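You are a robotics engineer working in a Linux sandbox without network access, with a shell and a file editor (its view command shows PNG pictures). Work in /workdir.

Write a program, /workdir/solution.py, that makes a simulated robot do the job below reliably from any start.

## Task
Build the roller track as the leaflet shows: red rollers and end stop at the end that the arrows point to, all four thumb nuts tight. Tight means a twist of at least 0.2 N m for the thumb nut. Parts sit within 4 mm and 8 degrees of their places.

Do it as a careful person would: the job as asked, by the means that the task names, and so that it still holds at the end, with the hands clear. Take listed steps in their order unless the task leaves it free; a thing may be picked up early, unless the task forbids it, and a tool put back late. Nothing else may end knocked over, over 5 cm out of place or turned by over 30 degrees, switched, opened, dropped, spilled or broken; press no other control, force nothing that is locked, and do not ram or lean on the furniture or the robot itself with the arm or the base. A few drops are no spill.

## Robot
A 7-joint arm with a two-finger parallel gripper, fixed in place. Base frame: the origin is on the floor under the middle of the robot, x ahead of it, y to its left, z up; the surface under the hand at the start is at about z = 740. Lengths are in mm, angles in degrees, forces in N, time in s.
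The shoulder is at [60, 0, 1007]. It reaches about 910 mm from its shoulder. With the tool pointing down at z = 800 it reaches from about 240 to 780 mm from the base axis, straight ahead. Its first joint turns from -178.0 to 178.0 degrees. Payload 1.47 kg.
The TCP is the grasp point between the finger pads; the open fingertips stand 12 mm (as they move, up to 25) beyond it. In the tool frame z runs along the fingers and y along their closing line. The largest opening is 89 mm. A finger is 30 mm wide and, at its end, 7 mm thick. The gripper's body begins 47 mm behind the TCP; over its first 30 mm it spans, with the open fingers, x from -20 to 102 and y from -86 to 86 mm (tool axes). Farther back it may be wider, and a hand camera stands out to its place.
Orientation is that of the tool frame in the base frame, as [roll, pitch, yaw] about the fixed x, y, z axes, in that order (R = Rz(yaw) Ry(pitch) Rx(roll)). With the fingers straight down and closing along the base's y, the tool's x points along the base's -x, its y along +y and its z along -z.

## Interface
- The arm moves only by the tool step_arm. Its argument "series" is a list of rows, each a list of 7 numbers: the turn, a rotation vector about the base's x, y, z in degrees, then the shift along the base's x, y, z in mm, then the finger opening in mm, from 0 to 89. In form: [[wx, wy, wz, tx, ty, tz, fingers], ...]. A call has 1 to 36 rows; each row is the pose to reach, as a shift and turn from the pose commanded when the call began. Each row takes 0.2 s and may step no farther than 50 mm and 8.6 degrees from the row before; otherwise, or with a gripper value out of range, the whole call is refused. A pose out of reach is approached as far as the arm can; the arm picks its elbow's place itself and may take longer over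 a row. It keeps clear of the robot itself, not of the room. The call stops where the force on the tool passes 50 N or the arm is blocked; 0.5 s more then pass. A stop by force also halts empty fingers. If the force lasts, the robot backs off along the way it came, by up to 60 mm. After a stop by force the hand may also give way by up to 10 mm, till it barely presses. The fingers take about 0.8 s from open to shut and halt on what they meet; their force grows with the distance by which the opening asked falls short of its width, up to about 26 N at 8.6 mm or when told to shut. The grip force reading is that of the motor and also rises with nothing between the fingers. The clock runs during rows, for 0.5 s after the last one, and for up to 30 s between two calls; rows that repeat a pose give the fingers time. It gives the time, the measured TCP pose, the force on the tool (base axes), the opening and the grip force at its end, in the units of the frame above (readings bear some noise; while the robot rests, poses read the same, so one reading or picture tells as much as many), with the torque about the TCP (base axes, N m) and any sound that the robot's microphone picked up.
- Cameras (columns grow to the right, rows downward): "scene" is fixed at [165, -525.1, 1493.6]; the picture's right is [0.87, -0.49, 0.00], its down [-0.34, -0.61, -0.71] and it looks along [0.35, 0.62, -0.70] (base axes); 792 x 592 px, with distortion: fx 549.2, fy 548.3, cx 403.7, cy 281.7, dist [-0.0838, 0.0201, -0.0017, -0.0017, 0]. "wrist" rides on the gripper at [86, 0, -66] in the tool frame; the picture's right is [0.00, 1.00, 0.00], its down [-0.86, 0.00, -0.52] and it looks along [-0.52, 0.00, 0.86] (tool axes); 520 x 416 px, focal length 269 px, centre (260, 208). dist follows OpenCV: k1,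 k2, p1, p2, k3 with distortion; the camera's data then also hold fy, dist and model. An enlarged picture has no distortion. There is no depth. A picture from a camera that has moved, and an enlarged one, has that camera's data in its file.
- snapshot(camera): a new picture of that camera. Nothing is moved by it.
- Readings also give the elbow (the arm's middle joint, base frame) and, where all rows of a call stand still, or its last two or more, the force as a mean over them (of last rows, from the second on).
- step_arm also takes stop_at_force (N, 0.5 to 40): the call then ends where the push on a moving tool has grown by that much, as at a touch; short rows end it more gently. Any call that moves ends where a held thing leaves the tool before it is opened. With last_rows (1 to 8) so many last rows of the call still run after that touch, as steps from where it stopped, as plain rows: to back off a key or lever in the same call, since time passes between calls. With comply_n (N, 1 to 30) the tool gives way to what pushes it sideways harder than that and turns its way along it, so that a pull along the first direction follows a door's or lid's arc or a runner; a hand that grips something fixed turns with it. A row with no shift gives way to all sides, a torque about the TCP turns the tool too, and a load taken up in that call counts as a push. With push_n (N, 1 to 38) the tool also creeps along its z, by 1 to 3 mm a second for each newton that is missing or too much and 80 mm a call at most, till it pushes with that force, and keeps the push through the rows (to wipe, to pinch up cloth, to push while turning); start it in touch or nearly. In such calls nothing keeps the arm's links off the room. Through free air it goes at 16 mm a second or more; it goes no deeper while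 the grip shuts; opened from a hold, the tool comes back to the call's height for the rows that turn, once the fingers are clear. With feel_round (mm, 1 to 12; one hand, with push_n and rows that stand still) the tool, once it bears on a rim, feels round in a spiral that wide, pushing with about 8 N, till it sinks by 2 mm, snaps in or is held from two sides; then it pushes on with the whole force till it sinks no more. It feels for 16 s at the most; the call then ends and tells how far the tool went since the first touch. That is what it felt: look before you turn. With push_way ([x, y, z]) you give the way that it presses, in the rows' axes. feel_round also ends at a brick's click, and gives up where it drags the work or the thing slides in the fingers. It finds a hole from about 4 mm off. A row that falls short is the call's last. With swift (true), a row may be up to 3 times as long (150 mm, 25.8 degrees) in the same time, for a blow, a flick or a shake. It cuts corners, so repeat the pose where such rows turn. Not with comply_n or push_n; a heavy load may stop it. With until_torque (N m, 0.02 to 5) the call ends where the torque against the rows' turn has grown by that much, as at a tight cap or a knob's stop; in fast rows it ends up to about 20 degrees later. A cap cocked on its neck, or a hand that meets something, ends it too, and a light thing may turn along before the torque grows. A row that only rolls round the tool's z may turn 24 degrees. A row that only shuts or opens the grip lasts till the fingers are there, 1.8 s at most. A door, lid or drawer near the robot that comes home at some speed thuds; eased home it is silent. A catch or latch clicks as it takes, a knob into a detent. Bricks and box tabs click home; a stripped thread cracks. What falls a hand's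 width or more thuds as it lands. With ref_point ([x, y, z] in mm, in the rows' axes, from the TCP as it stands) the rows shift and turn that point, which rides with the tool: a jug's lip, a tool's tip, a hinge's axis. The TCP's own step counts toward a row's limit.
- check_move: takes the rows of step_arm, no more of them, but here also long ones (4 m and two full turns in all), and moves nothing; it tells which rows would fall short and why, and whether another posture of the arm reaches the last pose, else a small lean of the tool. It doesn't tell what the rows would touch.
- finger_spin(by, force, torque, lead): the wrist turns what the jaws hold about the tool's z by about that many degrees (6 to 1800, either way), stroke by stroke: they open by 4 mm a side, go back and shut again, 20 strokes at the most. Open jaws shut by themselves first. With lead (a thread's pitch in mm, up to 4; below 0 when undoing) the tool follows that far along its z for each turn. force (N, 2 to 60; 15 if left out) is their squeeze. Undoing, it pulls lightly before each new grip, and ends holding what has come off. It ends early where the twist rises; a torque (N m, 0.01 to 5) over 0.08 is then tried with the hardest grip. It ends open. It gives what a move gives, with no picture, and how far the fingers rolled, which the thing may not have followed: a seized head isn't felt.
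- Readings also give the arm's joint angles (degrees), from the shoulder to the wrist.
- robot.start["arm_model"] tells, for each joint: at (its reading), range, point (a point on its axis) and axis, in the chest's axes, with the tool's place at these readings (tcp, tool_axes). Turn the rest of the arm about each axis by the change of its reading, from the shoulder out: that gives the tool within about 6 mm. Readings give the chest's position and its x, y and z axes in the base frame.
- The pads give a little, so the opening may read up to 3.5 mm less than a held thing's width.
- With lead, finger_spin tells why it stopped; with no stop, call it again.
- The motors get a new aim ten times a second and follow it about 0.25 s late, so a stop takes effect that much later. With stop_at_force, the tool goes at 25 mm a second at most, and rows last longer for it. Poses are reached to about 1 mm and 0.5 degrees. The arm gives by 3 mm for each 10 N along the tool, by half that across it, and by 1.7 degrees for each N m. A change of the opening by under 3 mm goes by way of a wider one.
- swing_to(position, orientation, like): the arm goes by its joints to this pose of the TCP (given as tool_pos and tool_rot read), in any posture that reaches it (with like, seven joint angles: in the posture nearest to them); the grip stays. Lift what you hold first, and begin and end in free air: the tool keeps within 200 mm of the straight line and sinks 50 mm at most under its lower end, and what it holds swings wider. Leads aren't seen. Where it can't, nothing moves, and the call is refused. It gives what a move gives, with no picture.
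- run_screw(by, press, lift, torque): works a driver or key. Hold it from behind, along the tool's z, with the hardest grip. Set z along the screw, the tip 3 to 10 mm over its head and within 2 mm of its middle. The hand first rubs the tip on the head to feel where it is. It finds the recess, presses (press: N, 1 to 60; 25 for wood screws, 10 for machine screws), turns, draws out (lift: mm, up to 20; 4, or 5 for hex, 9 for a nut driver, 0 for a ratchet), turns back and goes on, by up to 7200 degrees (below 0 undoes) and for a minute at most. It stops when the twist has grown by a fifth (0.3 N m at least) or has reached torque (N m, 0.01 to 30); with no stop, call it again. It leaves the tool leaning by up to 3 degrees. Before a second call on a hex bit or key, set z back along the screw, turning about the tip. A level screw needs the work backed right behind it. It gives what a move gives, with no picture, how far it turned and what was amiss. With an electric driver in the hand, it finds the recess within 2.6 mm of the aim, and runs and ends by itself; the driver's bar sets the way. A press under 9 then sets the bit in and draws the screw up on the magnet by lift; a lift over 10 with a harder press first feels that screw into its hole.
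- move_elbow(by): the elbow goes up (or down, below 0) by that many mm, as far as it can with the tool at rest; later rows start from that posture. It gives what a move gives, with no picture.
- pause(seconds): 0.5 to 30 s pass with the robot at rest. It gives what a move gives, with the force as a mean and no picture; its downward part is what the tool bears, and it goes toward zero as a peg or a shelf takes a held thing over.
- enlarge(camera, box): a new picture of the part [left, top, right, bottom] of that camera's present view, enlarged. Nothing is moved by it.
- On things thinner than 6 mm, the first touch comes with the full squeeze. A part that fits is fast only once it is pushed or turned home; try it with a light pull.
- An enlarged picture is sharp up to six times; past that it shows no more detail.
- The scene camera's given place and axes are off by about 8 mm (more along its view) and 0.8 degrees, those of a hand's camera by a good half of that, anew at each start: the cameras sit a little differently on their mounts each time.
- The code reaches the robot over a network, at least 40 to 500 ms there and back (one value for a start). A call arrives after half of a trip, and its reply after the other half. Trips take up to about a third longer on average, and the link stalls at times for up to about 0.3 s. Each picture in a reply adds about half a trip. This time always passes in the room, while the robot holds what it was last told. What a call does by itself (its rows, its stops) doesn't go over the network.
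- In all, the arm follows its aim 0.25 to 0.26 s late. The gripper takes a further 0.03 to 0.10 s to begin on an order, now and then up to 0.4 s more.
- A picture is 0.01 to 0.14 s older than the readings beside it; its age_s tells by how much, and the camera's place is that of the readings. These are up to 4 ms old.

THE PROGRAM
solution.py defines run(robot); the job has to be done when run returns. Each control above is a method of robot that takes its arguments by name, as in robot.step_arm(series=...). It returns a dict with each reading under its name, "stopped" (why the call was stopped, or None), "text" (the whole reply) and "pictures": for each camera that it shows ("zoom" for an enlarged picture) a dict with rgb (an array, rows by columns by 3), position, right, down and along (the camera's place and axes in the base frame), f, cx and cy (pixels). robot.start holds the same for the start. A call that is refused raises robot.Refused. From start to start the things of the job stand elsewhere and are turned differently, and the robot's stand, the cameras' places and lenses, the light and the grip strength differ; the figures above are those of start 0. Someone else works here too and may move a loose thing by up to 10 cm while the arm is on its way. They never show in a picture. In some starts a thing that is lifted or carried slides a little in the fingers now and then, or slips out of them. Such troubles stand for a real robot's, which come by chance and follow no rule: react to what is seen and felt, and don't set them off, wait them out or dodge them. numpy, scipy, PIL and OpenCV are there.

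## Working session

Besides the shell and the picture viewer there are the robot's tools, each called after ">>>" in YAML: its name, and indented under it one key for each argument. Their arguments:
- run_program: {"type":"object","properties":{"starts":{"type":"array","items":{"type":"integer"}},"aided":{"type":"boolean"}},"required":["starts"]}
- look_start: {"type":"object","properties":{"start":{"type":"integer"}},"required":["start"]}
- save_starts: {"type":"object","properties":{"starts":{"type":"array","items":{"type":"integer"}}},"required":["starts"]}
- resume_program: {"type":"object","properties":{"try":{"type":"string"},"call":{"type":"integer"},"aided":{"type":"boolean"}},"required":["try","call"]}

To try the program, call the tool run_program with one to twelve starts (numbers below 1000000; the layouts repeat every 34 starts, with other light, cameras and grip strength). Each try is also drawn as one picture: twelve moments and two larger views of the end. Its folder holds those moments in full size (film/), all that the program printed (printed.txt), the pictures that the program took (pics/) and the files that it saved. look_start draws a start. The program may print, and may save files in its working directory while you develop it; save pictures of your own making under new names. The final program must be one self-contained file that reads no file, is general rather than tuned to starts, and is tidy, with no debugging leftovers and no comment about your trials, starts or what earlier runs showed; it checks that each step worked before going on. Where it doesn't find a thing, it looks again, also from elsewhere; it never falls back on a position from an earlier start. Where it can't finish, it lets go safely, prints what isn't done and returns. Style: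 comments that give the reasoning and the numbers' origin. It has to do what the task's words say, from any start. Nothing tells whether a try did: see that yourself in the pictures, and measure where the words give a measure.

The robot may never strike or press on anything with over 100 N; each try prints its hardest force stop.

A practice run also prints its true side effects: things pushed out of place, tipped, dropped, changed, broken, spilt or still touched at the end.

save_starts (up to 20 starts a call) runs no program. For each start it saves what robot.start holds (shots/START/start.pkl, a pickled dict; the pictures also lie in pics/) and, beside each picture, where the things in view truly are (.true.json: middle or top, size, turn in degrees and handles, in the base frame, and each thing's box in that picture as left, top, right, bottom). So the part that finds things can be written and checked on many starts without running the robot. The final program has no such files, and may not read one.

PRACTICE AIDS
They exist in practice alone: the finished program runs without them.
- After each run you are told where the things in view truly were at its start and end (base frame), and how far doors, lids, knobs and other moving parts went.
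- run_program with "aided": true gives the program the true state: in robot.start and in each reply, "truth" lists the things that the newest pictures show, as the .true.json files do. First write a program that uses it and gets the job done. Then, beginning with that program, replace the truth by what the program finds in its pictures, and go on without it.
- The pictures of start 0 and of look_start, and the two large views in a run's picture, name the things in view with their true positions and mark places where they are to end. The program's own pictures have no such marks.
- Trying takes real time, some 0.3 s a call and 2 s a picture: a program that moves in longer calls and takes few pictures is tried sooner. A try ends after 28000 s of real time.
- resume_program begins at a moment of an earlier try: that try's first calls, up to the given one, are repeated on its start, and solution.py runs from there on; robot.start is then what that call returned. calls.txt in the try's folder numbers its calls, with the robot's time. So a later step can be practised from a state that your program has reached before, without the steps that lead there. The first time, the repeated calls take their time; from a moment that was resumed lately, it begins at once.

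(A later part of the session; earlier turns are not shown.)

View /tmp/z.png

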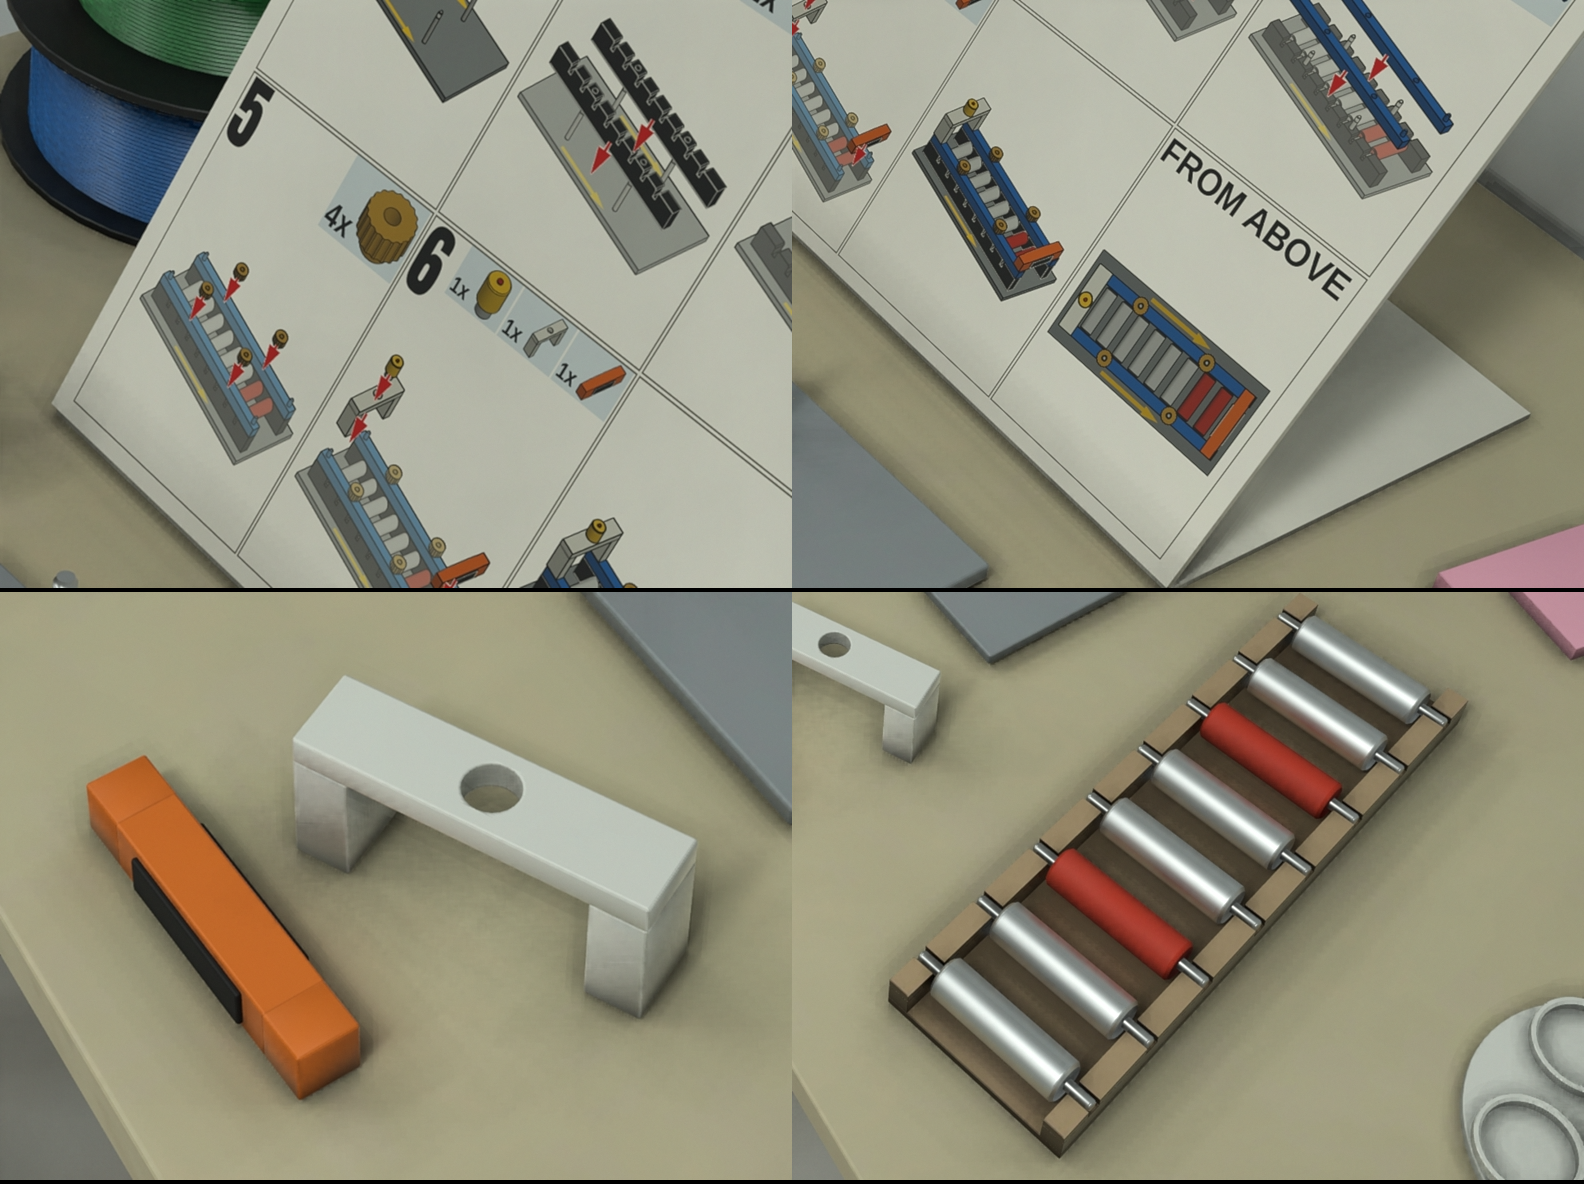

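View /tmp/sc0.png

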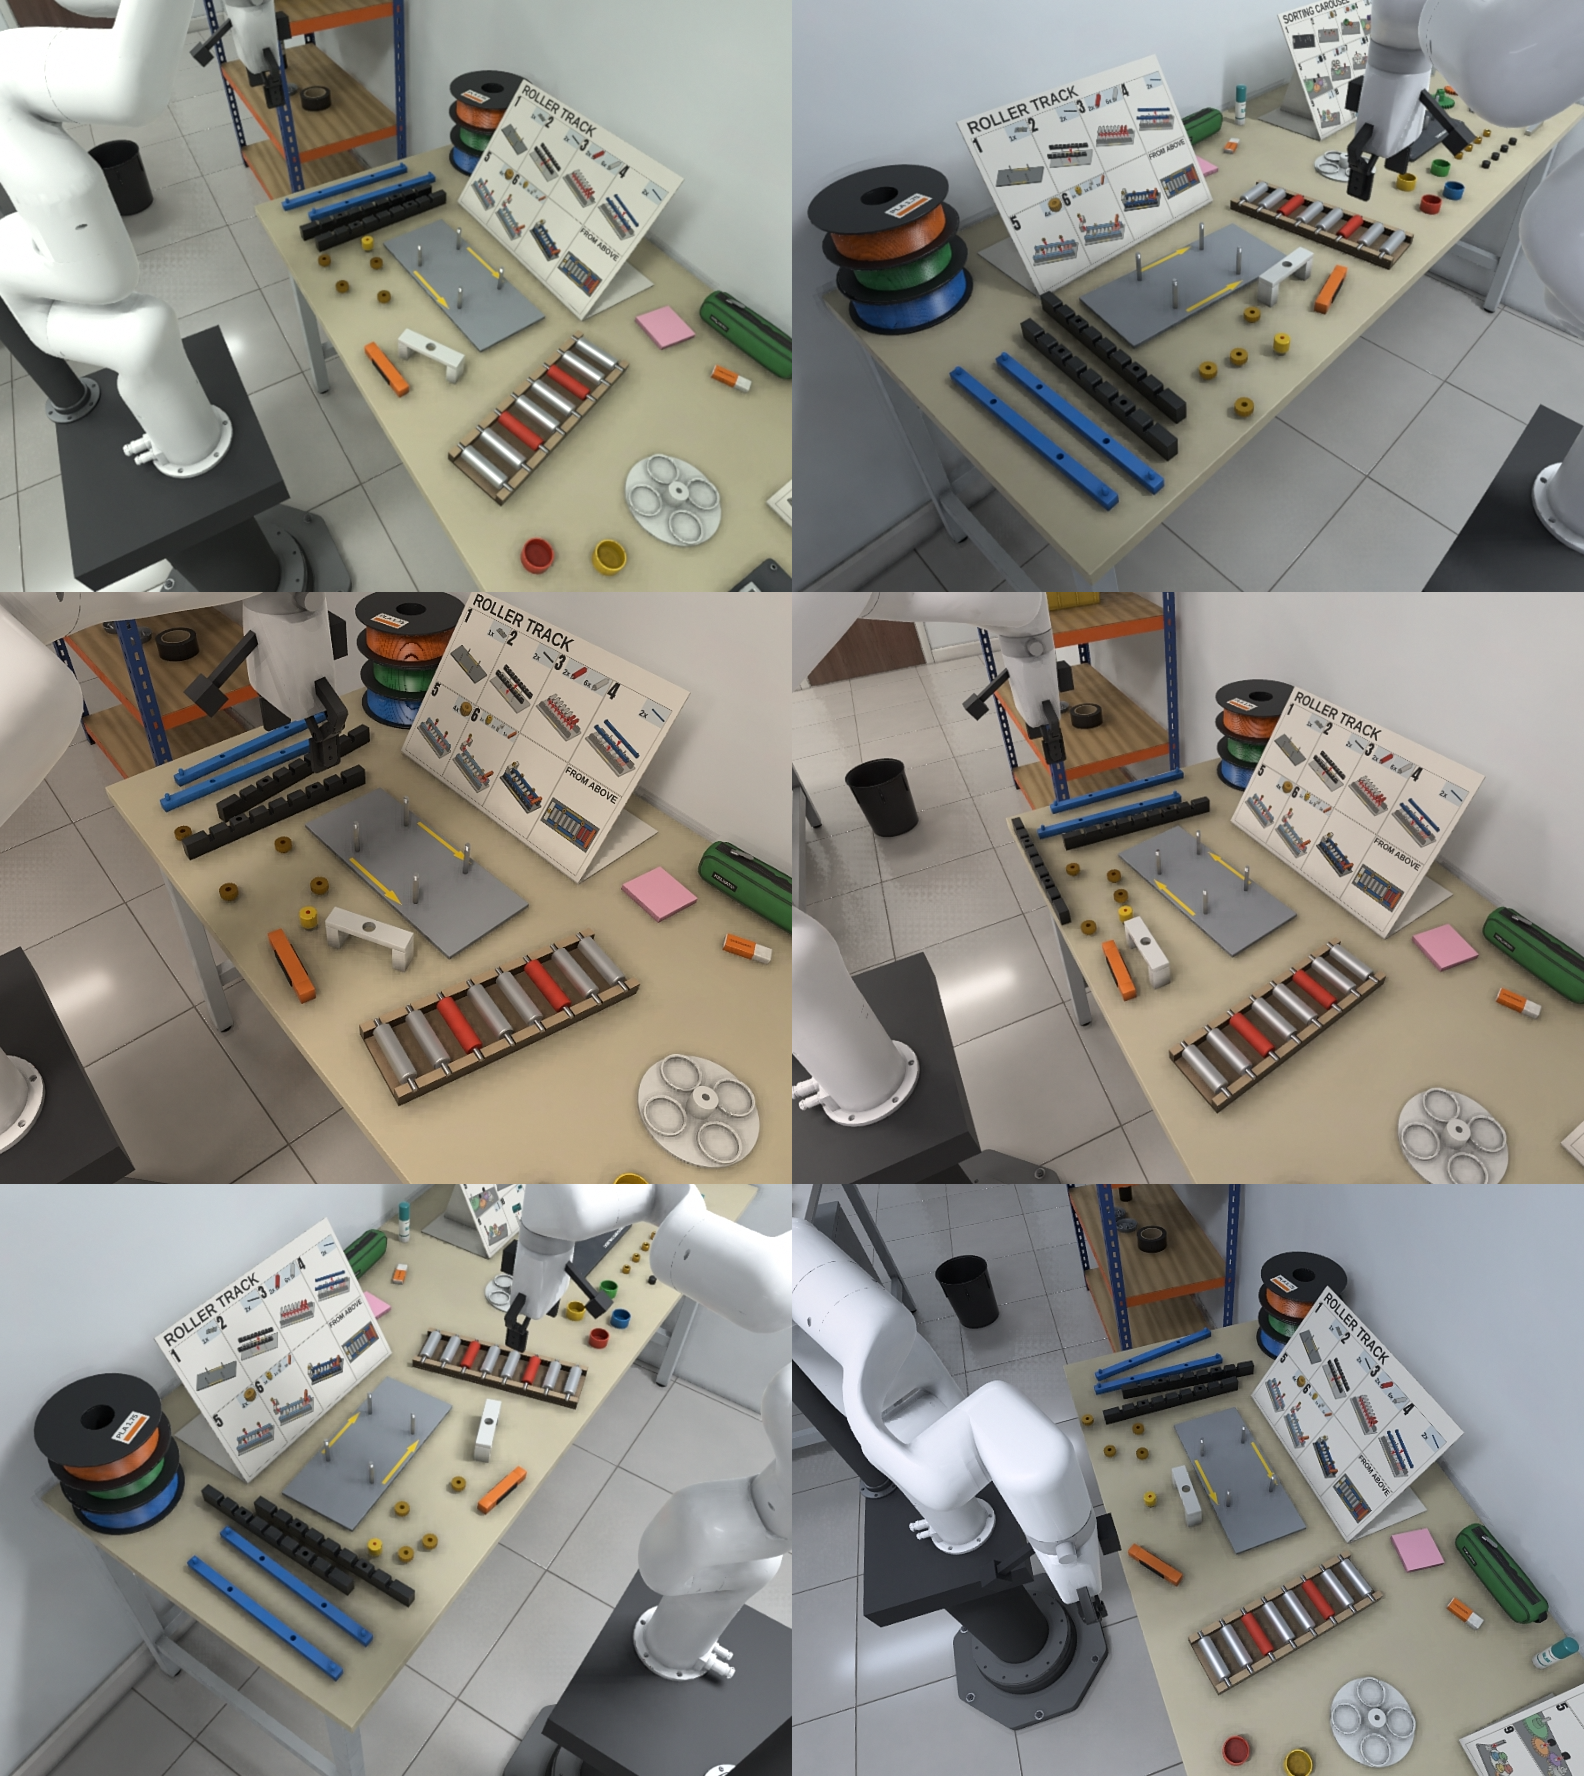

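View /tmp/sc6.png

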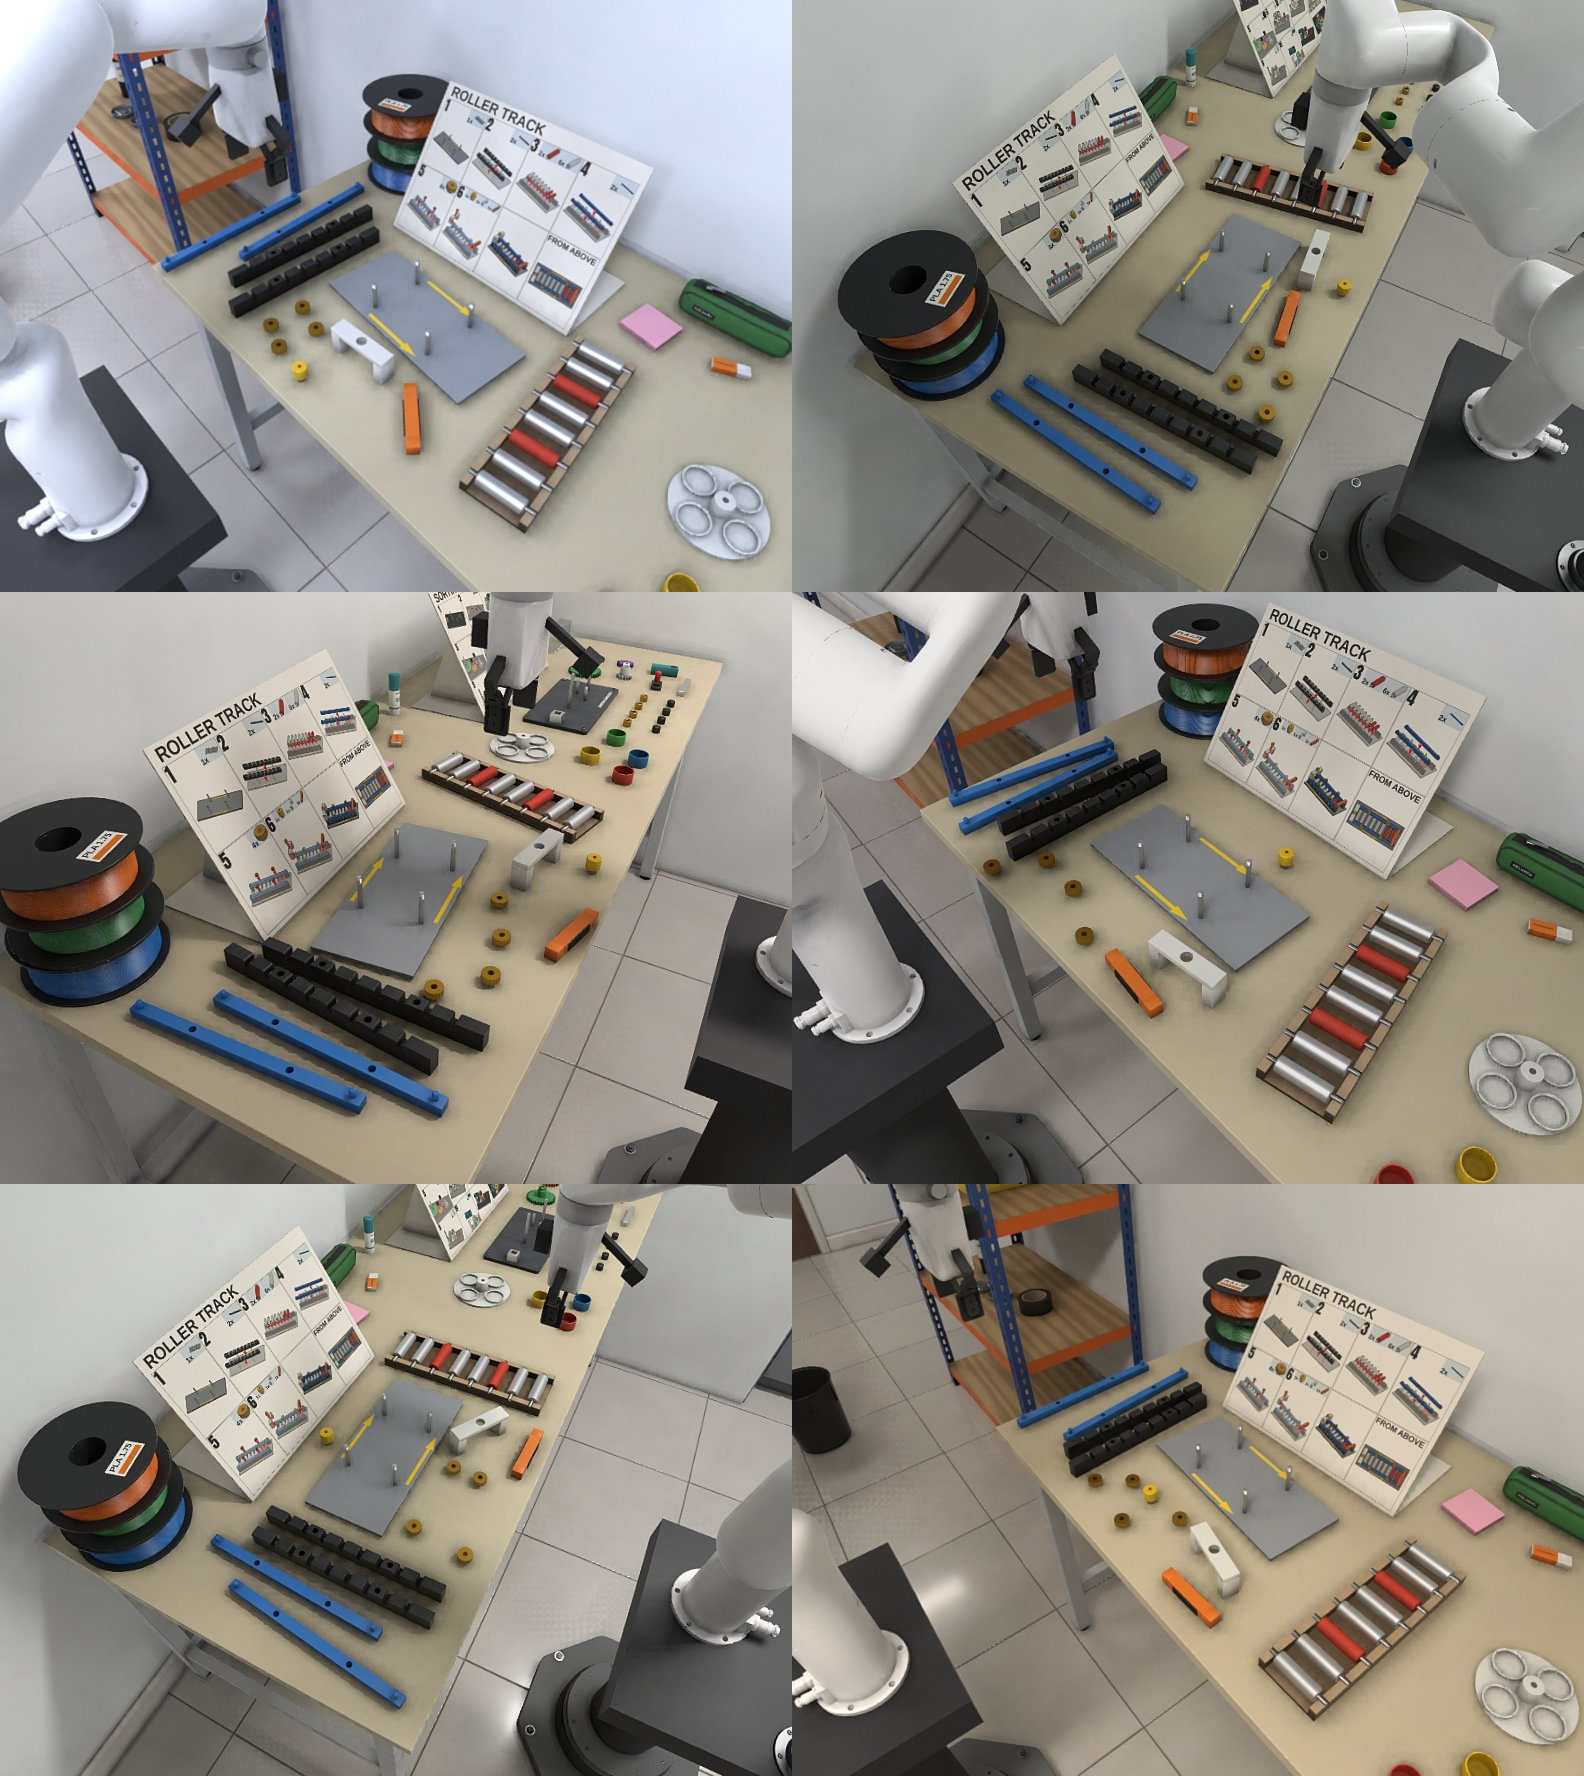

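```bash
cd /workdir; python3 - <<'EOF'
import json,pickle,numpy as np
for i in range(20):
    T={}
    for c in('scene','wrist'):
        for t in json.load(open(f'/workdir/shots/{i}/pics/000_{c}.true.json'))['things']:
            T[(t['name'],tuple(t['centre']))]=t
    r=lambda p:int(np.hypot(p[0]-60,p[1]))
    b=[t for t in T.values() if t['name']=='track base'][0]
    a=np.radians(b['yaw']);u=np.array([np.cos(a),np.sin(a)]);v=np.array([-u[1],u[0]]);c=np.array(b['centre'][:2])
    print(i,'studs',max(r(c+s*64*u+k*44*v) for s in(-1,1) for k in(-1,1)),'ends',max(r(c+s*148*u) for s in(-1,1)),'rollers',sorted(r(t['centre']) for t in T.values() if 'roller' in t['name'])[-3:],'rails',[r(t['centre']) for t in T.values() if 'rail' in t['name'] or 'bar' in t['name']],'small',[r(t['centre']) for t in T.values() if t['name'] in('end stop','sensor bridge','tray sensor')], set(t['name'] for t in T.values())-{'track base','notched rail','guide bar','plain roller','brake roller','end stop','sensor bridge','tray sensor'})
from PIL import Image
W=Image.new('RGB',(528*3,395*3))
for j in range(8): W.paste(Image.open(f'shots/{12+j}/pics/000_scene.png').resize((528,395),Image.LANCZOS),((j%3)*528,(j//3)*395))
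W.save('/tmp/z.png')
EOF
cat > solution.py <<'EOF'
import numpy as np, pickle, time, os, sys
def show(r):
    print(r['text'].replace('\n',' | '), r['stopped'], list(r.get('pictures',{})), [k for k in r if k not in('text',)])
def run(robot):
    print(os.getcwd(), os.path.exists('/workdir/shots'), sys.version, os.cpu_count())
    def T(f,**k):
        t=time.time(); r=f(**k); print('real',round(time.time()-t,2)); show(r); return r
    T(robot.step_arm, series=[[0,0,8*i,0,-10*i,-5*i,89] for i in range(1,12)])
    T(robot.step_arm, series=[[0,0,0,20*i,-15*i,-5*i,40] for i in range(1,12)])
    T(robot.snapshot, camera='wrist')
    T(robot.enlarge, camera='wrist', box=[130,104,390,312])
    T(robot.enlarge, camera='wrist', box=[0,0,520,416])
    T(robot.enlarge, camera='wrist', box=[0,0,520,100])
    T(robot.pause, seconds=0.5)
    T(robot.check_move, series=[[0,0,0,400,0,0,40]])
    T(robot.check_move, series=[[0,0,-170,0,0,0,40]])
    T(robot.swing_to, position=[600,100,950], orientation=[180,0,0])
    T(robot.swing_to, position=[600,100,950], orientation=[180,0,90])
    T(robot.move_elbow, by=30)
    T(robot.step_arm, series=[[0,0,0,0,0,0,0]])
    T(robot.step_arm, series=[[0,0,0,0,0,-10,0]], stop_at_force=5)
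    T(robot.finger_spin, by=360, lead=1.25)
EOF
```

```text
0 studs 614 ends 596 rollers [604, 639, 674] rails [600, 675, 613, 692] small [326, 401, 510] set()
1 studs 701 ends 680 rollers [711, 748, 785] rails [643, 638, 634, 687] small [475, 527, 431] set()
2 studs 664 ends 635 rollers [660, 702, 743] rails [572, 653, 675, 725] small [377, 479, 433] set()
3 studs 654 ends 629 rollers [633, 671, 710] rails [466, 675, 668, 769] small [373, 422, 444] set()
4 studs 669 ends 649 rollers [681, 712, 743] rails [559, 602, 656, 639] small [378, 491, 491] set()
5 studs 610 ends 595 rollers [691, 723, 755] rails [518, 558, 590, 606] small [392, 443, 371] set()
6 studs 595 ends 570 rollers [683, 718, 752] rails [501, 574, 562, 639] small [433, 414, 318] set()
7 studs 561 ends 536 rollers [650, 684, 720] rails [501, 624, 540, 674] small [383, 418, 341] set()
8 studs 611 ends 589 rollers [635, 676, 717] rails [585, 647, 641, 741] small [312, 401, 330] set()
9 studs 535 ends 528 rollers [672, 701, 731] rails [456, 471, 491, 519] small [339, 411, 618] set()
10 studs 644 ends 622 rollers [676, 713, 751] rails [566, 651, 578, 611] small [389, 479, 703] set()
11 studs 702 ends 672 rollers [762, 798, 835] rails [610, 680, 639, 677] small [464, 515, 500] set()
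12 studs 728 ends 712 rollers [691, 730, 770] rails [630, 684, 660, 729] small [475, 724, 521] set()
13 studs 668 ends 641 rollers [664, 697, 732] rails [609, 628, 627, 685] small [390, 478, 363] set()
14 studs 593 ends 581 rollers [758, 792, 827] rails [500, 534, 508, 609] small [458, 385, 387] set()
15 studs 642 ends 616 rollers [684, 720, 758] rails [518, 558, 535, 567] small [383, 443, 487] set()
16 studs 600 ends 583 rollers [742, 776, 810] rails [497, 578, 557, 601] small [515, 456, 417] set()
17 studs 609 ends 586 rollers [730, 769, 808] rails [518, 566, 542, 595] small [382, 401, 322] set()
18 studs 602 ends 575 rollers [692, 727, 764] rails [576, 652, 592, 658] small [316, 395, 453] set()
19 studs 543 ends 524 rollers [568, 602, 638] rails [512, 649, 577, 655] small [318, 323, 620] set()
```

View /tmp/z.png

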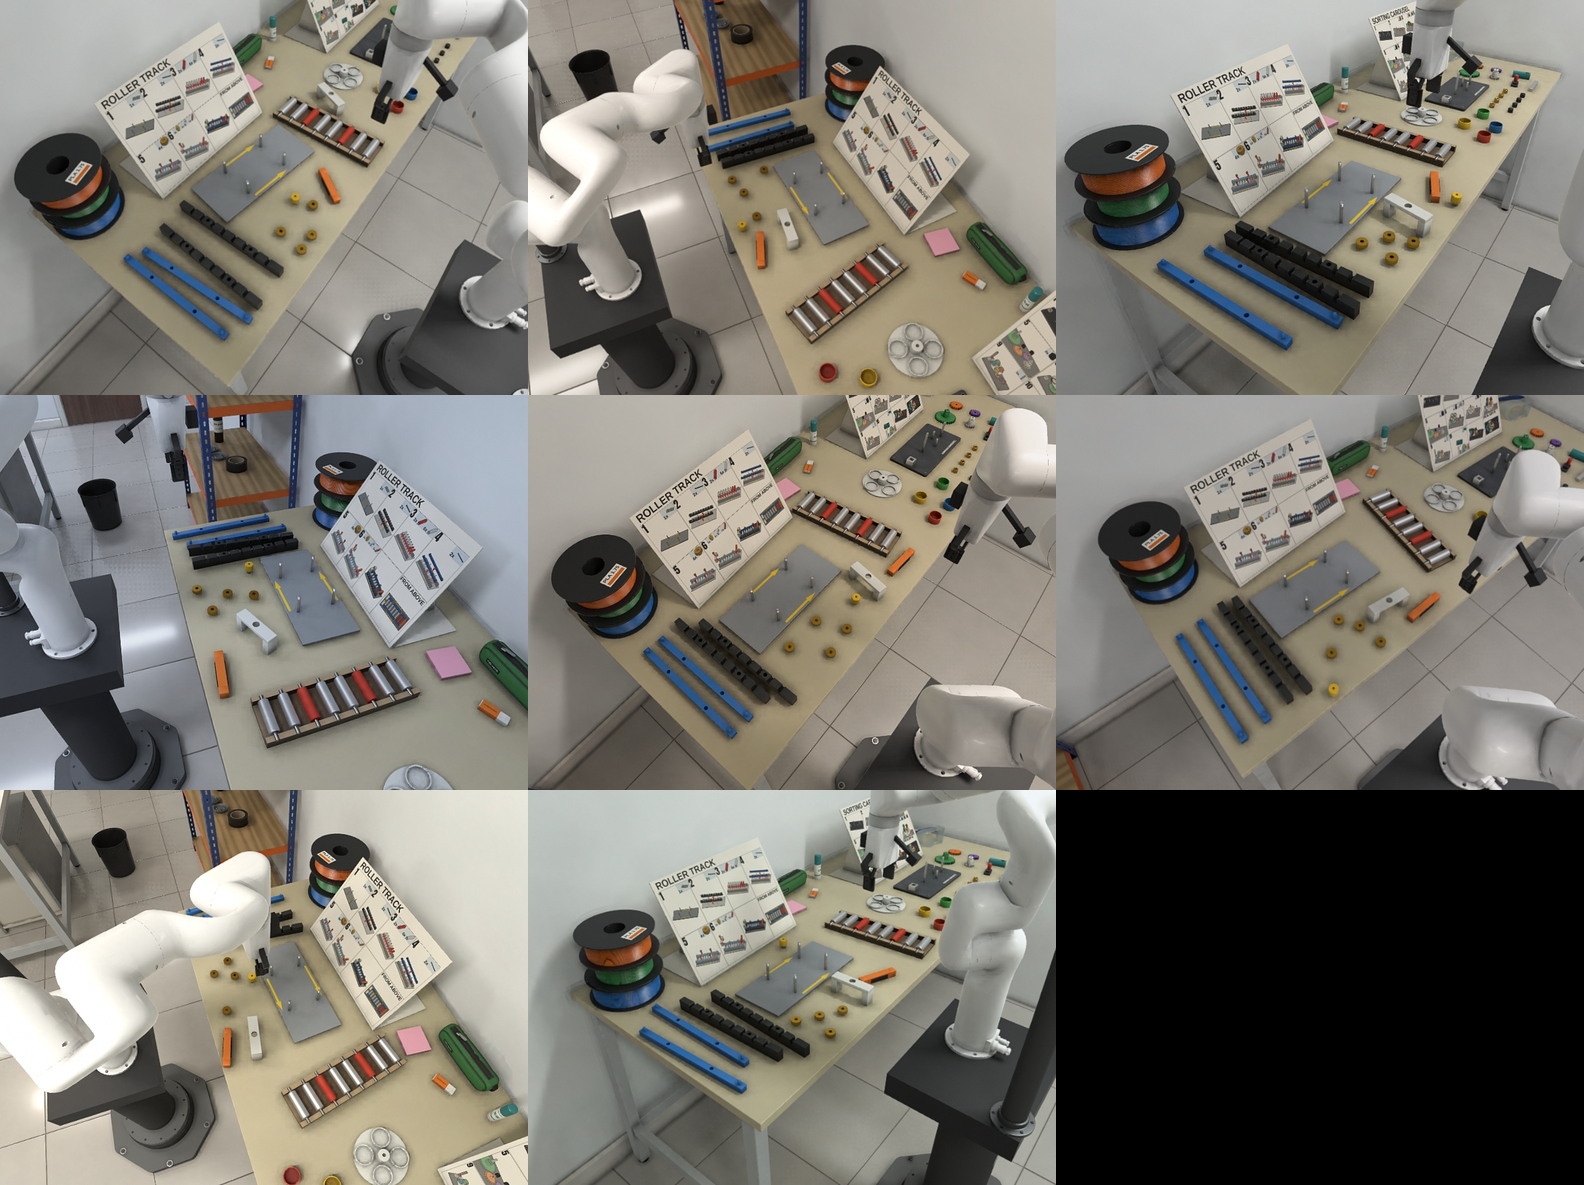

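>>> run_program:
  starts: [0]
  aided: true

```text
start 0: the program ran to its end; ended at 21 s after 15 calls; force stops 0; side effects: none; picture: runs/003_start0/film.png
truly, at the start (base frame, mm): track base middle [612.0, 96.0, 772.0], turned -87.0 degrees; notched rail middle [565.0, 324.0, 755.0], turned 2.0 degrees; guide bar middle [589.0, 420.0, 753.0], turned -1.0 degrees; notched rail middle [550.0, 369.0, 755.0], turned 0.0 degrees; guide bar middle [551.0, 488.0, 753.0], turned -1.0 degrees; plain roller middle [424.0, -263.0, 759.0], turned 15.0 degrees; plain roller middle [465.0, -252.0, 759.0], turned 15.0 degrees; plain roller middle [546.0, -231.0, 759.0], turned 15.0 degrees; plain roller middle [587.0, -220.0, 759.0], turned 15.0 degrees; plain roller middle [668.0, -199.0, 759.0], turned 15.0 degrees; plain roller middle [708.0, -188.0, 759.0], turned 15.0 degrees; brake roller middle [505.0, -242.0, 759.0], turned 15.0 degrees; brake roller middle [627.0, -210.0, 759.0], turned 15.0 degrees; end stop middle [385.0, -31.0, 750.0], turned -176.0 degrees; sensor bridge middle [458.0, -55.0, 765.0], turned 29.0 degrees; tray sensor middle [497.0, 264.0, 755.0], turned -83.0 degrees
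truly, at the end (base frame, mm): track base middle [612.0, 96.0, 772.0], turned -87.0 degrees; notched rail middle [565.0, 324.0, 755.0], turned 2.0 degrees; guide bar middle [589.0, 420.0, 753.0], turned -1.0 degrees; notched rail middle [550.0, 369.0, 755.0], turned 0.0 degrees; guide bar middle [551.0, 488.0, 753.0], turned -1.0 degrees; plain roller middle [424.0, -263.0, 759.0], turned 15.0 degrees; plain roller middle [465.0, -252.0, 759.0], turned 15.0 degrees; plain roller middle [546.0, -231.0, 759.0], turned 15.0 degrees; plain roller middle [587.0, -220.0, 759.0], turned 15.0 degrees; plain roller middle [668.0, -199.0, 759.0], turned 15.0 degrees; plain roller middle [708.0, -188.0, 759.0], turned 15.0 degrees; brake roller middle [505.0, -242.0, 759.0], turned 15.0 degrees; brake roller middle [627.0, -210.0, 759.0], turned 15.0 degrees; end stop middle [385.0, -31.0, 750.0], turned -176.0 degrees; sensor bridge middle [458.0, -55.0, 765.0], turned 29.0 degrees; tray sensor middle [497.0, 264.0, 755.0], turned -83.0 degrees
7, -4.5, 1275.2] | out of reach, approached as far as the arm can: row 1 | chest position: [0.0, -0.0, 1007.1] | chest axes: [[1.0, 0.0, 0.0], [0.0, 1.0, 0.0], [0.0, 0.0, 1.0]] None [] ['stopped', 't', 'tool_pos', 'tool_rot', 'force', 'moment', 'grip_width', 'grasp_force', 'joint angles', 'elbow', 'out of reach, approached as far as the arm can', 'chest position', 'chest axes', 'truth', 'pictures']
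real 1.47
t: 17.9 | tool_pos: [600.1, 100.1, 950.1] | tool_rot: [-179.9, -0.1, 89.9] | force: [-0.4, 0.1, -0.6] | mean force: [0.1, 0.05, -0.01] | moment: [-0.03, -0.01, 0.0] | grip_width: 0.1 | grasp_force: 20.9 | joint angles: [-11.6, 17.4, 25.1, 99.4, -7.9, 65.0, -74.0] | elbow: [194.7, -4.5, 1275.2] | joints allow a turn about the tool's z of: [260.0, -130.0] | chest position: [0.0, -0.0, 1007.1] | chest axes: [[1.0, 0.0, 0.0], [0.0, 1.0, 0.0], [0.0, 0.0, 1.0]] None [] ['stopped', 't', 'tool_pos', 'tool_rot', 'force', 'mean force', 'moment', 'grip_width', 'grasp_force', 'joint angles', 'elbow', "joints allow a turn about the tool's z of", 'chest position', 'chest axes', 'truth', 'pictures']
real 2.31
t: 18.9 | tool_pos: [600.0, 100.0, 939.6] | tool_rot: [-179.8, -0.1, 89.9] | force: [0.0, 0.9, -0.2] | moment: [0.01, 0.06, -0.03] | grip_width: 0.1 | grasp_force: 21.1 | joint angles: [-11.5, 17.9, 25.0, 100.5, -8.2, 63.5, -73.8] | elbow: [197.8, -7.4, 1271.1] | joints allow a turn about the tool's z of: [260.0, -130.0] | chest position: [0.0, -0.0, 1007.1] | chest axes: [[1.0, 0.0, 0.0], [0.0, 1.0, 0.0], [0.0, 0.0, 1.0]] None [] ['stopped', 't', 'tool_pos', 'tool_rot', 'force', 'moment', 'grip_width', 'grasp_force', 'joint angles', 'elbow', "joints allow a turn about the tool's z of", 'chest position', 'chest axes', 'truth', 'pictures']
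real 2.96
t: 21.1 | tool_pos: [600.2, 100.1, 940.0] | tool_rot: [-179.9, -0.1, 89.9] | force: [-1.0, -1.0, 0.3] | mean force: [0.1, 0.1, 0.16] | moment: [0.0, 0.02, 0.02] | grip_width: 0.1 | grasp_force: 21.2 | joint angles: [-11.5, 17.9, 25.0, 100.5, -8.2, 63.5, -73.8] | elbow: [197.8, -7.4, 1271.1] | chest position: [0.0, -0.0, 1007.1] | chest axes: [[1.0, 0.0, 0.0], [0.0, 1.0, 0.0], [0.0, 0.0, 1.0]] | fingers rolled: 0.0 | strokes: 0 | stopped: the jaws are shut, and hold nothing the jaws are shut, and hold nothing [] ['stopped', 't', 'tool_pos', 'tool_rot', 'force', 'mean force', 'moment', 'grip_width', 'grasp_force', 'joint angles', 'elbow', 'chest position', 'chest axes', 'fingers rolled', 'strokes', 'truth', 'pictures']
```

```bash
cd /workdir; sed -e "s/\['stopped.*//" -e "s/chest position.*1.0\]\]//" runs/003_start0/printed.txt | cut -c1-700; ls runs/003_start0/pics; cat runs/003_start0/calls.txt | cut -c1-200
```

```text
/workdir/runs/003_start0 True 3.13.15 (main, Aug  5 2026, 12:25:43) [GCC 15.3.0] 2
real 4.78
t: 4.6 | tool_pos: [377.1, 266.1, 1027.0] | tool_rot: [-179.9, 0.1, -91.7] | force: [-0.2, 0.5, 0.2] | moment: [-0.06, 0.0, 0.01] | grip_width: 88.7 | grasp_force: 0.1 | joint angles: [-30.5, 79.0, 124.9, 113.5, -63.7, 116.0, -175.6] | elbow: [322.8, -104.9, 1095.8] | joints allow a turn about the tool's z of: [360.0, 0.0] |  None [] 
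real 1.2
t: 5.9 | tool_pos: [420.9, 234.4, 1014.6] | tool_rot: [-179.9, 0.2, -92.1] | force: [-0.3, -0.2, -0.2] | moment: [0.01, -0.05, -0.03] | grip_width: 39.8 | grasp_force: 0.1 | joint angles: [-6.5, 108.1, 150.4, 110.2, -91.0, 151.8, -175.4] | elbow: [353.3, -5.4, 959.6] | out of reach, approached as far as the arm can: row 3 (row 3: joint 7 at its end (1 is at the shoulder); short by 20.0 mm and 0.0 degrees) | joints allow a turn about the tool's z of: [330.0, 0.0] |  None [] 
real 2.12
taken None ['wrist'] 
real 0.77
2.00 times; it has an f, cx and cy of its own None ['zoom'] 
real 0.87
1.00 times; it has an f, cx and cy of its own None ['zoom'] 
real 0.68
1.00 times; it has an f, cx and cy of its own None ['zoom'] 
real 1.23
t: 7.8 | tool_pos: [420.7, 234.4, 1014.9] | tool_rot: [-179.9, -0.1, -92.2] | force: [-0.5, 0.3, -0.1] | mean force: [-0.23, -0.32, 0.05] | moment: [0.02, 0.01, 0.02] | grip_width: 39.8 | grasp_force: 0.2 | joint angles: [-6.5, 107.9, 150.3, 110.1, -90.9, 151.9, -175.3] | elbow: [356.0, -7.8, 956.7] |  None [] 
real 0.29
would fall short: row 1 (row 1: joint 7 at its end (1 is at the shoulder); short by 400.0 mm and 0.0 degrees; no clear posture reaches the last pose from here) None [] 
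real 0.34
every row is in reach None [] 
real 5.51
t: 12.8 | tool_pos: [599.8, 100.0, 950.8] | tool_rot: [-180.0, 0.2, -0.1] | force: [0.1, -0.9, -0.7] | moment: [-0.01, 0.0, -0.02] | grip_width: 39.8 | grasp_force: 0.1 | joint angles: [-37.3, 26.1, 57.4, 98.5, -23.5, 68.6, 26.4] | elbow: [212.8, -61.2, 1259.1] |  None [] 
real 4.44
t: 15.4 | tool_pos: [600.1, 100.2, 950.3] | tool_rot: [-179.9, -0.1, 90.0] | force: [0.2, 0.0, 0.6] | moment: [0.02, -0.02, 0.0] | grip_width: 39.8 | grasp_force: 0.1 | joint angles: [-26.7, 20.9, 43.2, 99.1, -15.3, 66.2, -69.1] | elbow: [200.2, -32.0, 1268.9] |  None [] 
real 1.52
t: 16.6 | tool_pos: [600.1, 100.2, 949.9] | tool_rot: [-179.9, -0.1, 89.9] | force: [0.1, 0.0, -0.2] | moment: [0.02, 0.02, 0.0] | grip_width: 39.8 | grasp_force: 0.0 | joint angles: [-11.5, 17.4, 25.0, 99.5, -7.8, 64.9, -74.0] | elbow: [194.7, -4.5, 1275.2] | out of reach, approached as far as the arm can: row 1 |  None [] 
real 1.47
t: 17.9 | tool_pos: [600.1, 100.1, 950.1] | tool_rot: [-179.9, -0.1, 89.9] | force: [-0.4, 0.1, -0.6] | mean force: [0.1, 0.05, -0.01] | moment: [-0.03, -0.01, 0.0] | grip_width: 0.1 | grasp_force: 20.9 | joint angles: [-11.6, 17.4, 25.1, 99.4, -7.9, 65.0, -74.0] | elbow: [194.7, -4.5, 1275.2] | joints allow a turn about the tool's z of: [260.0, -130.0] |  None [] 
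real 2.31
t: 18.9 | tool_pos: [600.0, 100.0, 939.6] | tool_rot: [-179.8, -0.1, 89.9] | force: [0.0, 0.9, -0.2] | moment: [0.01, 0.06, -0.03] | grip_width: 0.1 | grasp_force: 21.1 | joint angles: [-11.5, 17.9, 25.0, 100.5, -8.2, 63.5, -73.8] | elbow: [197.8, -7.4, 1271.1] | joints allow a turn about the tool's z of: [260.0, -130.0] |  None [] 
real 2.96
t: 21.1 | tool_pos: [600.2, 100.1, 940.0] | tool_rot: [-179.9, -0.1, 89.9] | force: [-1.0, -1.0, 0.3] | mean force: [0.1, 0.1, 0.16] | moment: [0.0, 0.02, 0.02] | grip_width: 0.1 | grasp_force: 21.2 | joint angles: [-11.5, 17.9, 25.0, 100.5, -8.2, 63.5, -73.8] | elbow: [197.8, -7.4, 1271.1] |  | fingers rolled: 0.0 | strokes: 0 | stopped: the jaws are shut, and hold nothing the jaws are shut, and hold nothing [] 
000_scene.json
000_scene.png
000_wrist.json
000_wrist.png
004_wrist.json
004_wrist.png
005_zoom.json
005_zoom.png
006_zoom.json
006_zoom.png
007_zoom.json
007_zoom.png
1 4.6 s step_arm
2 5.9 s step_arm
3 6.0 s snapshot
4 6.2 s enlarge
5 6.4 s enlarge
6 6.6 s enlarge
7 7.8 s pause
8 7.9 s check_move
9 8.0 s check_move
10 12.8 s swing_to
11 15.4 s swing_to
12 16.6 s move_elbow
13 17.9 s step_arm
14 18.9 s step_arm
15 21.1 s finger_spin
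```

```bash
mkdir -p /workdir/dev; cd /workdir; python3 - <<'EOF'
import pickle,numpy as np
from scipy.spatial.transform import Rotation as Ro
np.set_printoptions(precision=4,suppress=True)
for i in range(0,20,2):
    s=pickle.load(open(f'/workdir/shots/{i}/start.pkl','rb'))
    R=Ro.from_euler('xyz',s['tool_rot'],degrees=True).as_matrix();p=s['pictures']['wrist']
    print(R.T@(p['position']-s['tool_pos']),R.T@p['right'],R.T@p['along'], p['cx'],p['cy'], [k for k in p if k not in('rgb','position','right','down','along')])
print(s['arm_model'])
EOF
cat > dev/basic.py <<'EOF'
import numpy as np, pickle, time
from scipy.spatial.transform import Rotation as Ro
def rot(yaw,roll=0,pitch=0):
    return Ro.from_euler('xyz',[180+roll,pitch,yaw],degrees=True).as_matrix()
class A:
    def __init__(s,robot):
        s.r=robot; s.st=robot.start; s.g=89; s.n=0; s.log=[]
    @property
    def p(s): return np.array(s.st['tool_pos'])
    @property
    def R(s): return Ro.from_euler('xyz',s.st['tool_rot'],degrees=True).as_matrix()
    def show(s,tag=''):
        r=s.st
        print(tag,r['t'],r['tool_pos'],r['tool_rot'],'F',r['force'],r.get('mean force'),'M',r['moment'],'g',r['grip_width'],r['grasp_force'],r['joint angles'],r['stopped'],[l for l in r['text'].split('\n') if l.split(':')[0] not in ('t','tool_pos','tool_rot','force','mean force','moment','grip_width','grasp_force','joint angles','elbow','chest position','chest axes',"joints allow a turn about the tool's z of")])
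    def go(s,p=None,R=None,g=None,step=45,hold=0,**k):
        p=s.p if p is None else np.array(p,float)
        w=np.zeros(3) if R is None else Ro.from_matrix(R@s.R.T).as_rotvec(degrees=True)
        if g is not None: s.g=g
        d=p-s.p
        n=int(max(1,np.ceil(np.linalg.norm(d)/step),np.ceil(np.linalg.norm(w)/8.4)))
        rows=[[*(w*i/n),*(d*i/n),s.g] for i in range(1,n+1)]
        rows+= [rows[-1]]*hold
        s.st=s.r.step_arm(series=[[float(v) for v in r] for r in rows],**k); s.show('go'); return s.st
    def swing(s,p,yaw):
        j1=np.degrees(np.arctan2(p[1],p[0]-60))
        s.st=s.r.swing_to(position=list(map(float,p)),orientation=[180,0,yaw],like=[j1,10,0,100,0,80,j1-yaw]); s.show('swing')
    def pic(s,box=None,cam='wrist',tag=''):
        r=s.r.snapshot(camera=cam) if box is None else s.r.enlarge(camera=cam,box=[float(b) for b in box])
        p=dict(list(r['pictures'].values())[0]); p['tool_pos']=s.st['tool_pos']; p['tool_rot']=s.st['tool_rot']; p['grip']=s.st['grip_width']; p['tag']=tag
        s.log.append(p); return p
    def aim(s,pt,yaw,dist,tilt=0):
        R=rot(yaw)@Ro.from_euler('y',tilt,degrees=True).as_matrix()
        al=R@np.array([-0.5172,0,0.8559]); c=np.array(pt)-al*dist
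        s.go(c-R@np.array([86.5,0,-66.4]),R,hold=1)
    def save(s): pickle.dump(s.log,open('log.pkl','wb'))
EOF
cat > solution.py <<'EOF'
import sys; sys.path.insert(0,'/workdir/dev')
from basic import *
def run(robot):
    a=A(robot)
    a.swing([520,100,1050],90)
    a.pic(tag='top')
    b=[612,96,750]
    for yaw,dist,tilt in((130,300,0),(90,300,25),(90,230,0),(45,330,0),(0,350,20),(-45,330,0),(-90,300,25),(-90,230,0),(-130,300,0)):
        a.aim(b,yaw,dist,tilt); a.pic(tag='base'); a.pic([130,104,390,312],tag='basez')
    for name,pt in(('bridge',[430,-45,760]),('nuts',[450,220,750]),('rack',[500,-242,760]),('rail',[560,400,760]),('rail',[470,400,760])):
        for yaw,dist,tilt in((-90,250,0),(0,250,25),(90,250,0)):
            a.aim(pt,yaw,dist,tilt); a.pic(tag=name); a.pic([130,104,390,312],tag=name+'z')
    a.go([420,80,900],rot(0))
    for g in (89,60,40,30,24,18,10,0):
        a.go([420,80,775],rot(0),g=g,hold=2)
        a.go([420,80,745],step=2,stop_at_force=3)
        a.st=robot.pause(seconds=0.5); a.show('touch')
        a.pic(tag='finger')
    a.go([420,80,900])
    a.save()
EOF
```

```text
[ 86.6   0.4 -66.4] [-0.0002  1.     -0.0009] [-0.5174  0.0006  0.8558] 260.0 208.0 ['f', 'cx', 'cy', 'age_s']
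[ 86.0999  -0.2663 -66.4996] [0.0005 1.     0.0007] [-0.5179 -0.0003  0.8554] 260.0 208.0 ['f', 'cx', 'cy', 'age_s']
[ 86.3   0.1 -66.2] [-0.0009  1.      0.0003] [-0.5177 -0.0007  0.8555] 260.0 208.0 ['f', 'cx', 'cy', 'age_s']
[ 86.8  -0.  -66.6] [-0.0008  1.      0.003 ] [-0.5175 -0.003   0.8556] 260.0 208.0 ['f', 'cx', 'cy', 'age_s']
[ 86.2     -0.1663 -66.3998] [ 0.0018  1.     -0.0007] [-0.5176  0.0016  0.8556] 260.0 208.0 ['f', 'cx', 'cy', 'age_s']
[ 86.1   0.5 -66.1] [-0.0005  1.     -0.0015] [-0.5168  0.001   0.8561] 260.0 208.0 ['f', 'cx', 'cy', 'age_s']
[ 86.1  -0.2 -66.2] [-0.0008  1.     -0.0005] [-0.5171 -0.0001  0.856 ] 260.0 208.0 ['f', 'cx', 'cy', 'age_s']
[ 86.3   0.3 -66.3] [-0.001   1.      0.0012] [-0.5161 -0.0016  0.8565] 260.0 208.0 ['f', 'cx', 'cy', 'age_s']
[ 86.6  -0.3 -66.4] [-0.0003  1.      0.    ] [-0.5169 -0.0002  0.856 ] 260.0 208.0 ['f', 'cx', 'cy', 'age_s']
[ 86.8   0.1 -66.4] [-0.0003  1.      0.0002] [-0.5166 -0.0003  0.8563] 260.0 208.0 ['f', 'cx', 'cy', 'age_s']
{'at': [90.59, -39.33, -71.95, 120.08, -38.14, 77.44, -146.86], 'range': [[-175.0, 175.0], [-116.0, 118.0], [-175.0, 175.0], [-3.0, 181.0], [-175.0, 175.0], [-95.0, 178.0], [-175.0, 175.0]], 'point': [[60.0, 0.0, 0.0], [60.0, 0.0, 0.0], [61.9, -185.7, 226.6], [111.7, -172.6, 236.9], [428.9, -22.7, 221.8], [428.9, -22.7, 221.8], [492.5, 18.8, 124.8]], 'axis': [[0.0, 0.0, 1.0], [-0.9999, -0.0103, 0.0], [0.0065, -0.6338, 0.7735], [-0.3174, 0.7322, 0.6027], [0.8173, 0.5335, -0.2178], [-0.5466, 0.8374, -0.0001], [-0.0003, -0.0003, -1.0]], 'slides': [False, False, False, False, False, False, False], 'tcp': [492.5, 18.8, -25.0], 'tool_axes': [[-1.0, 0.0, 0.0003], [0.0001, 1.0, -0.0003], [-0.0003, -0.0003, -1.0]]}
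```

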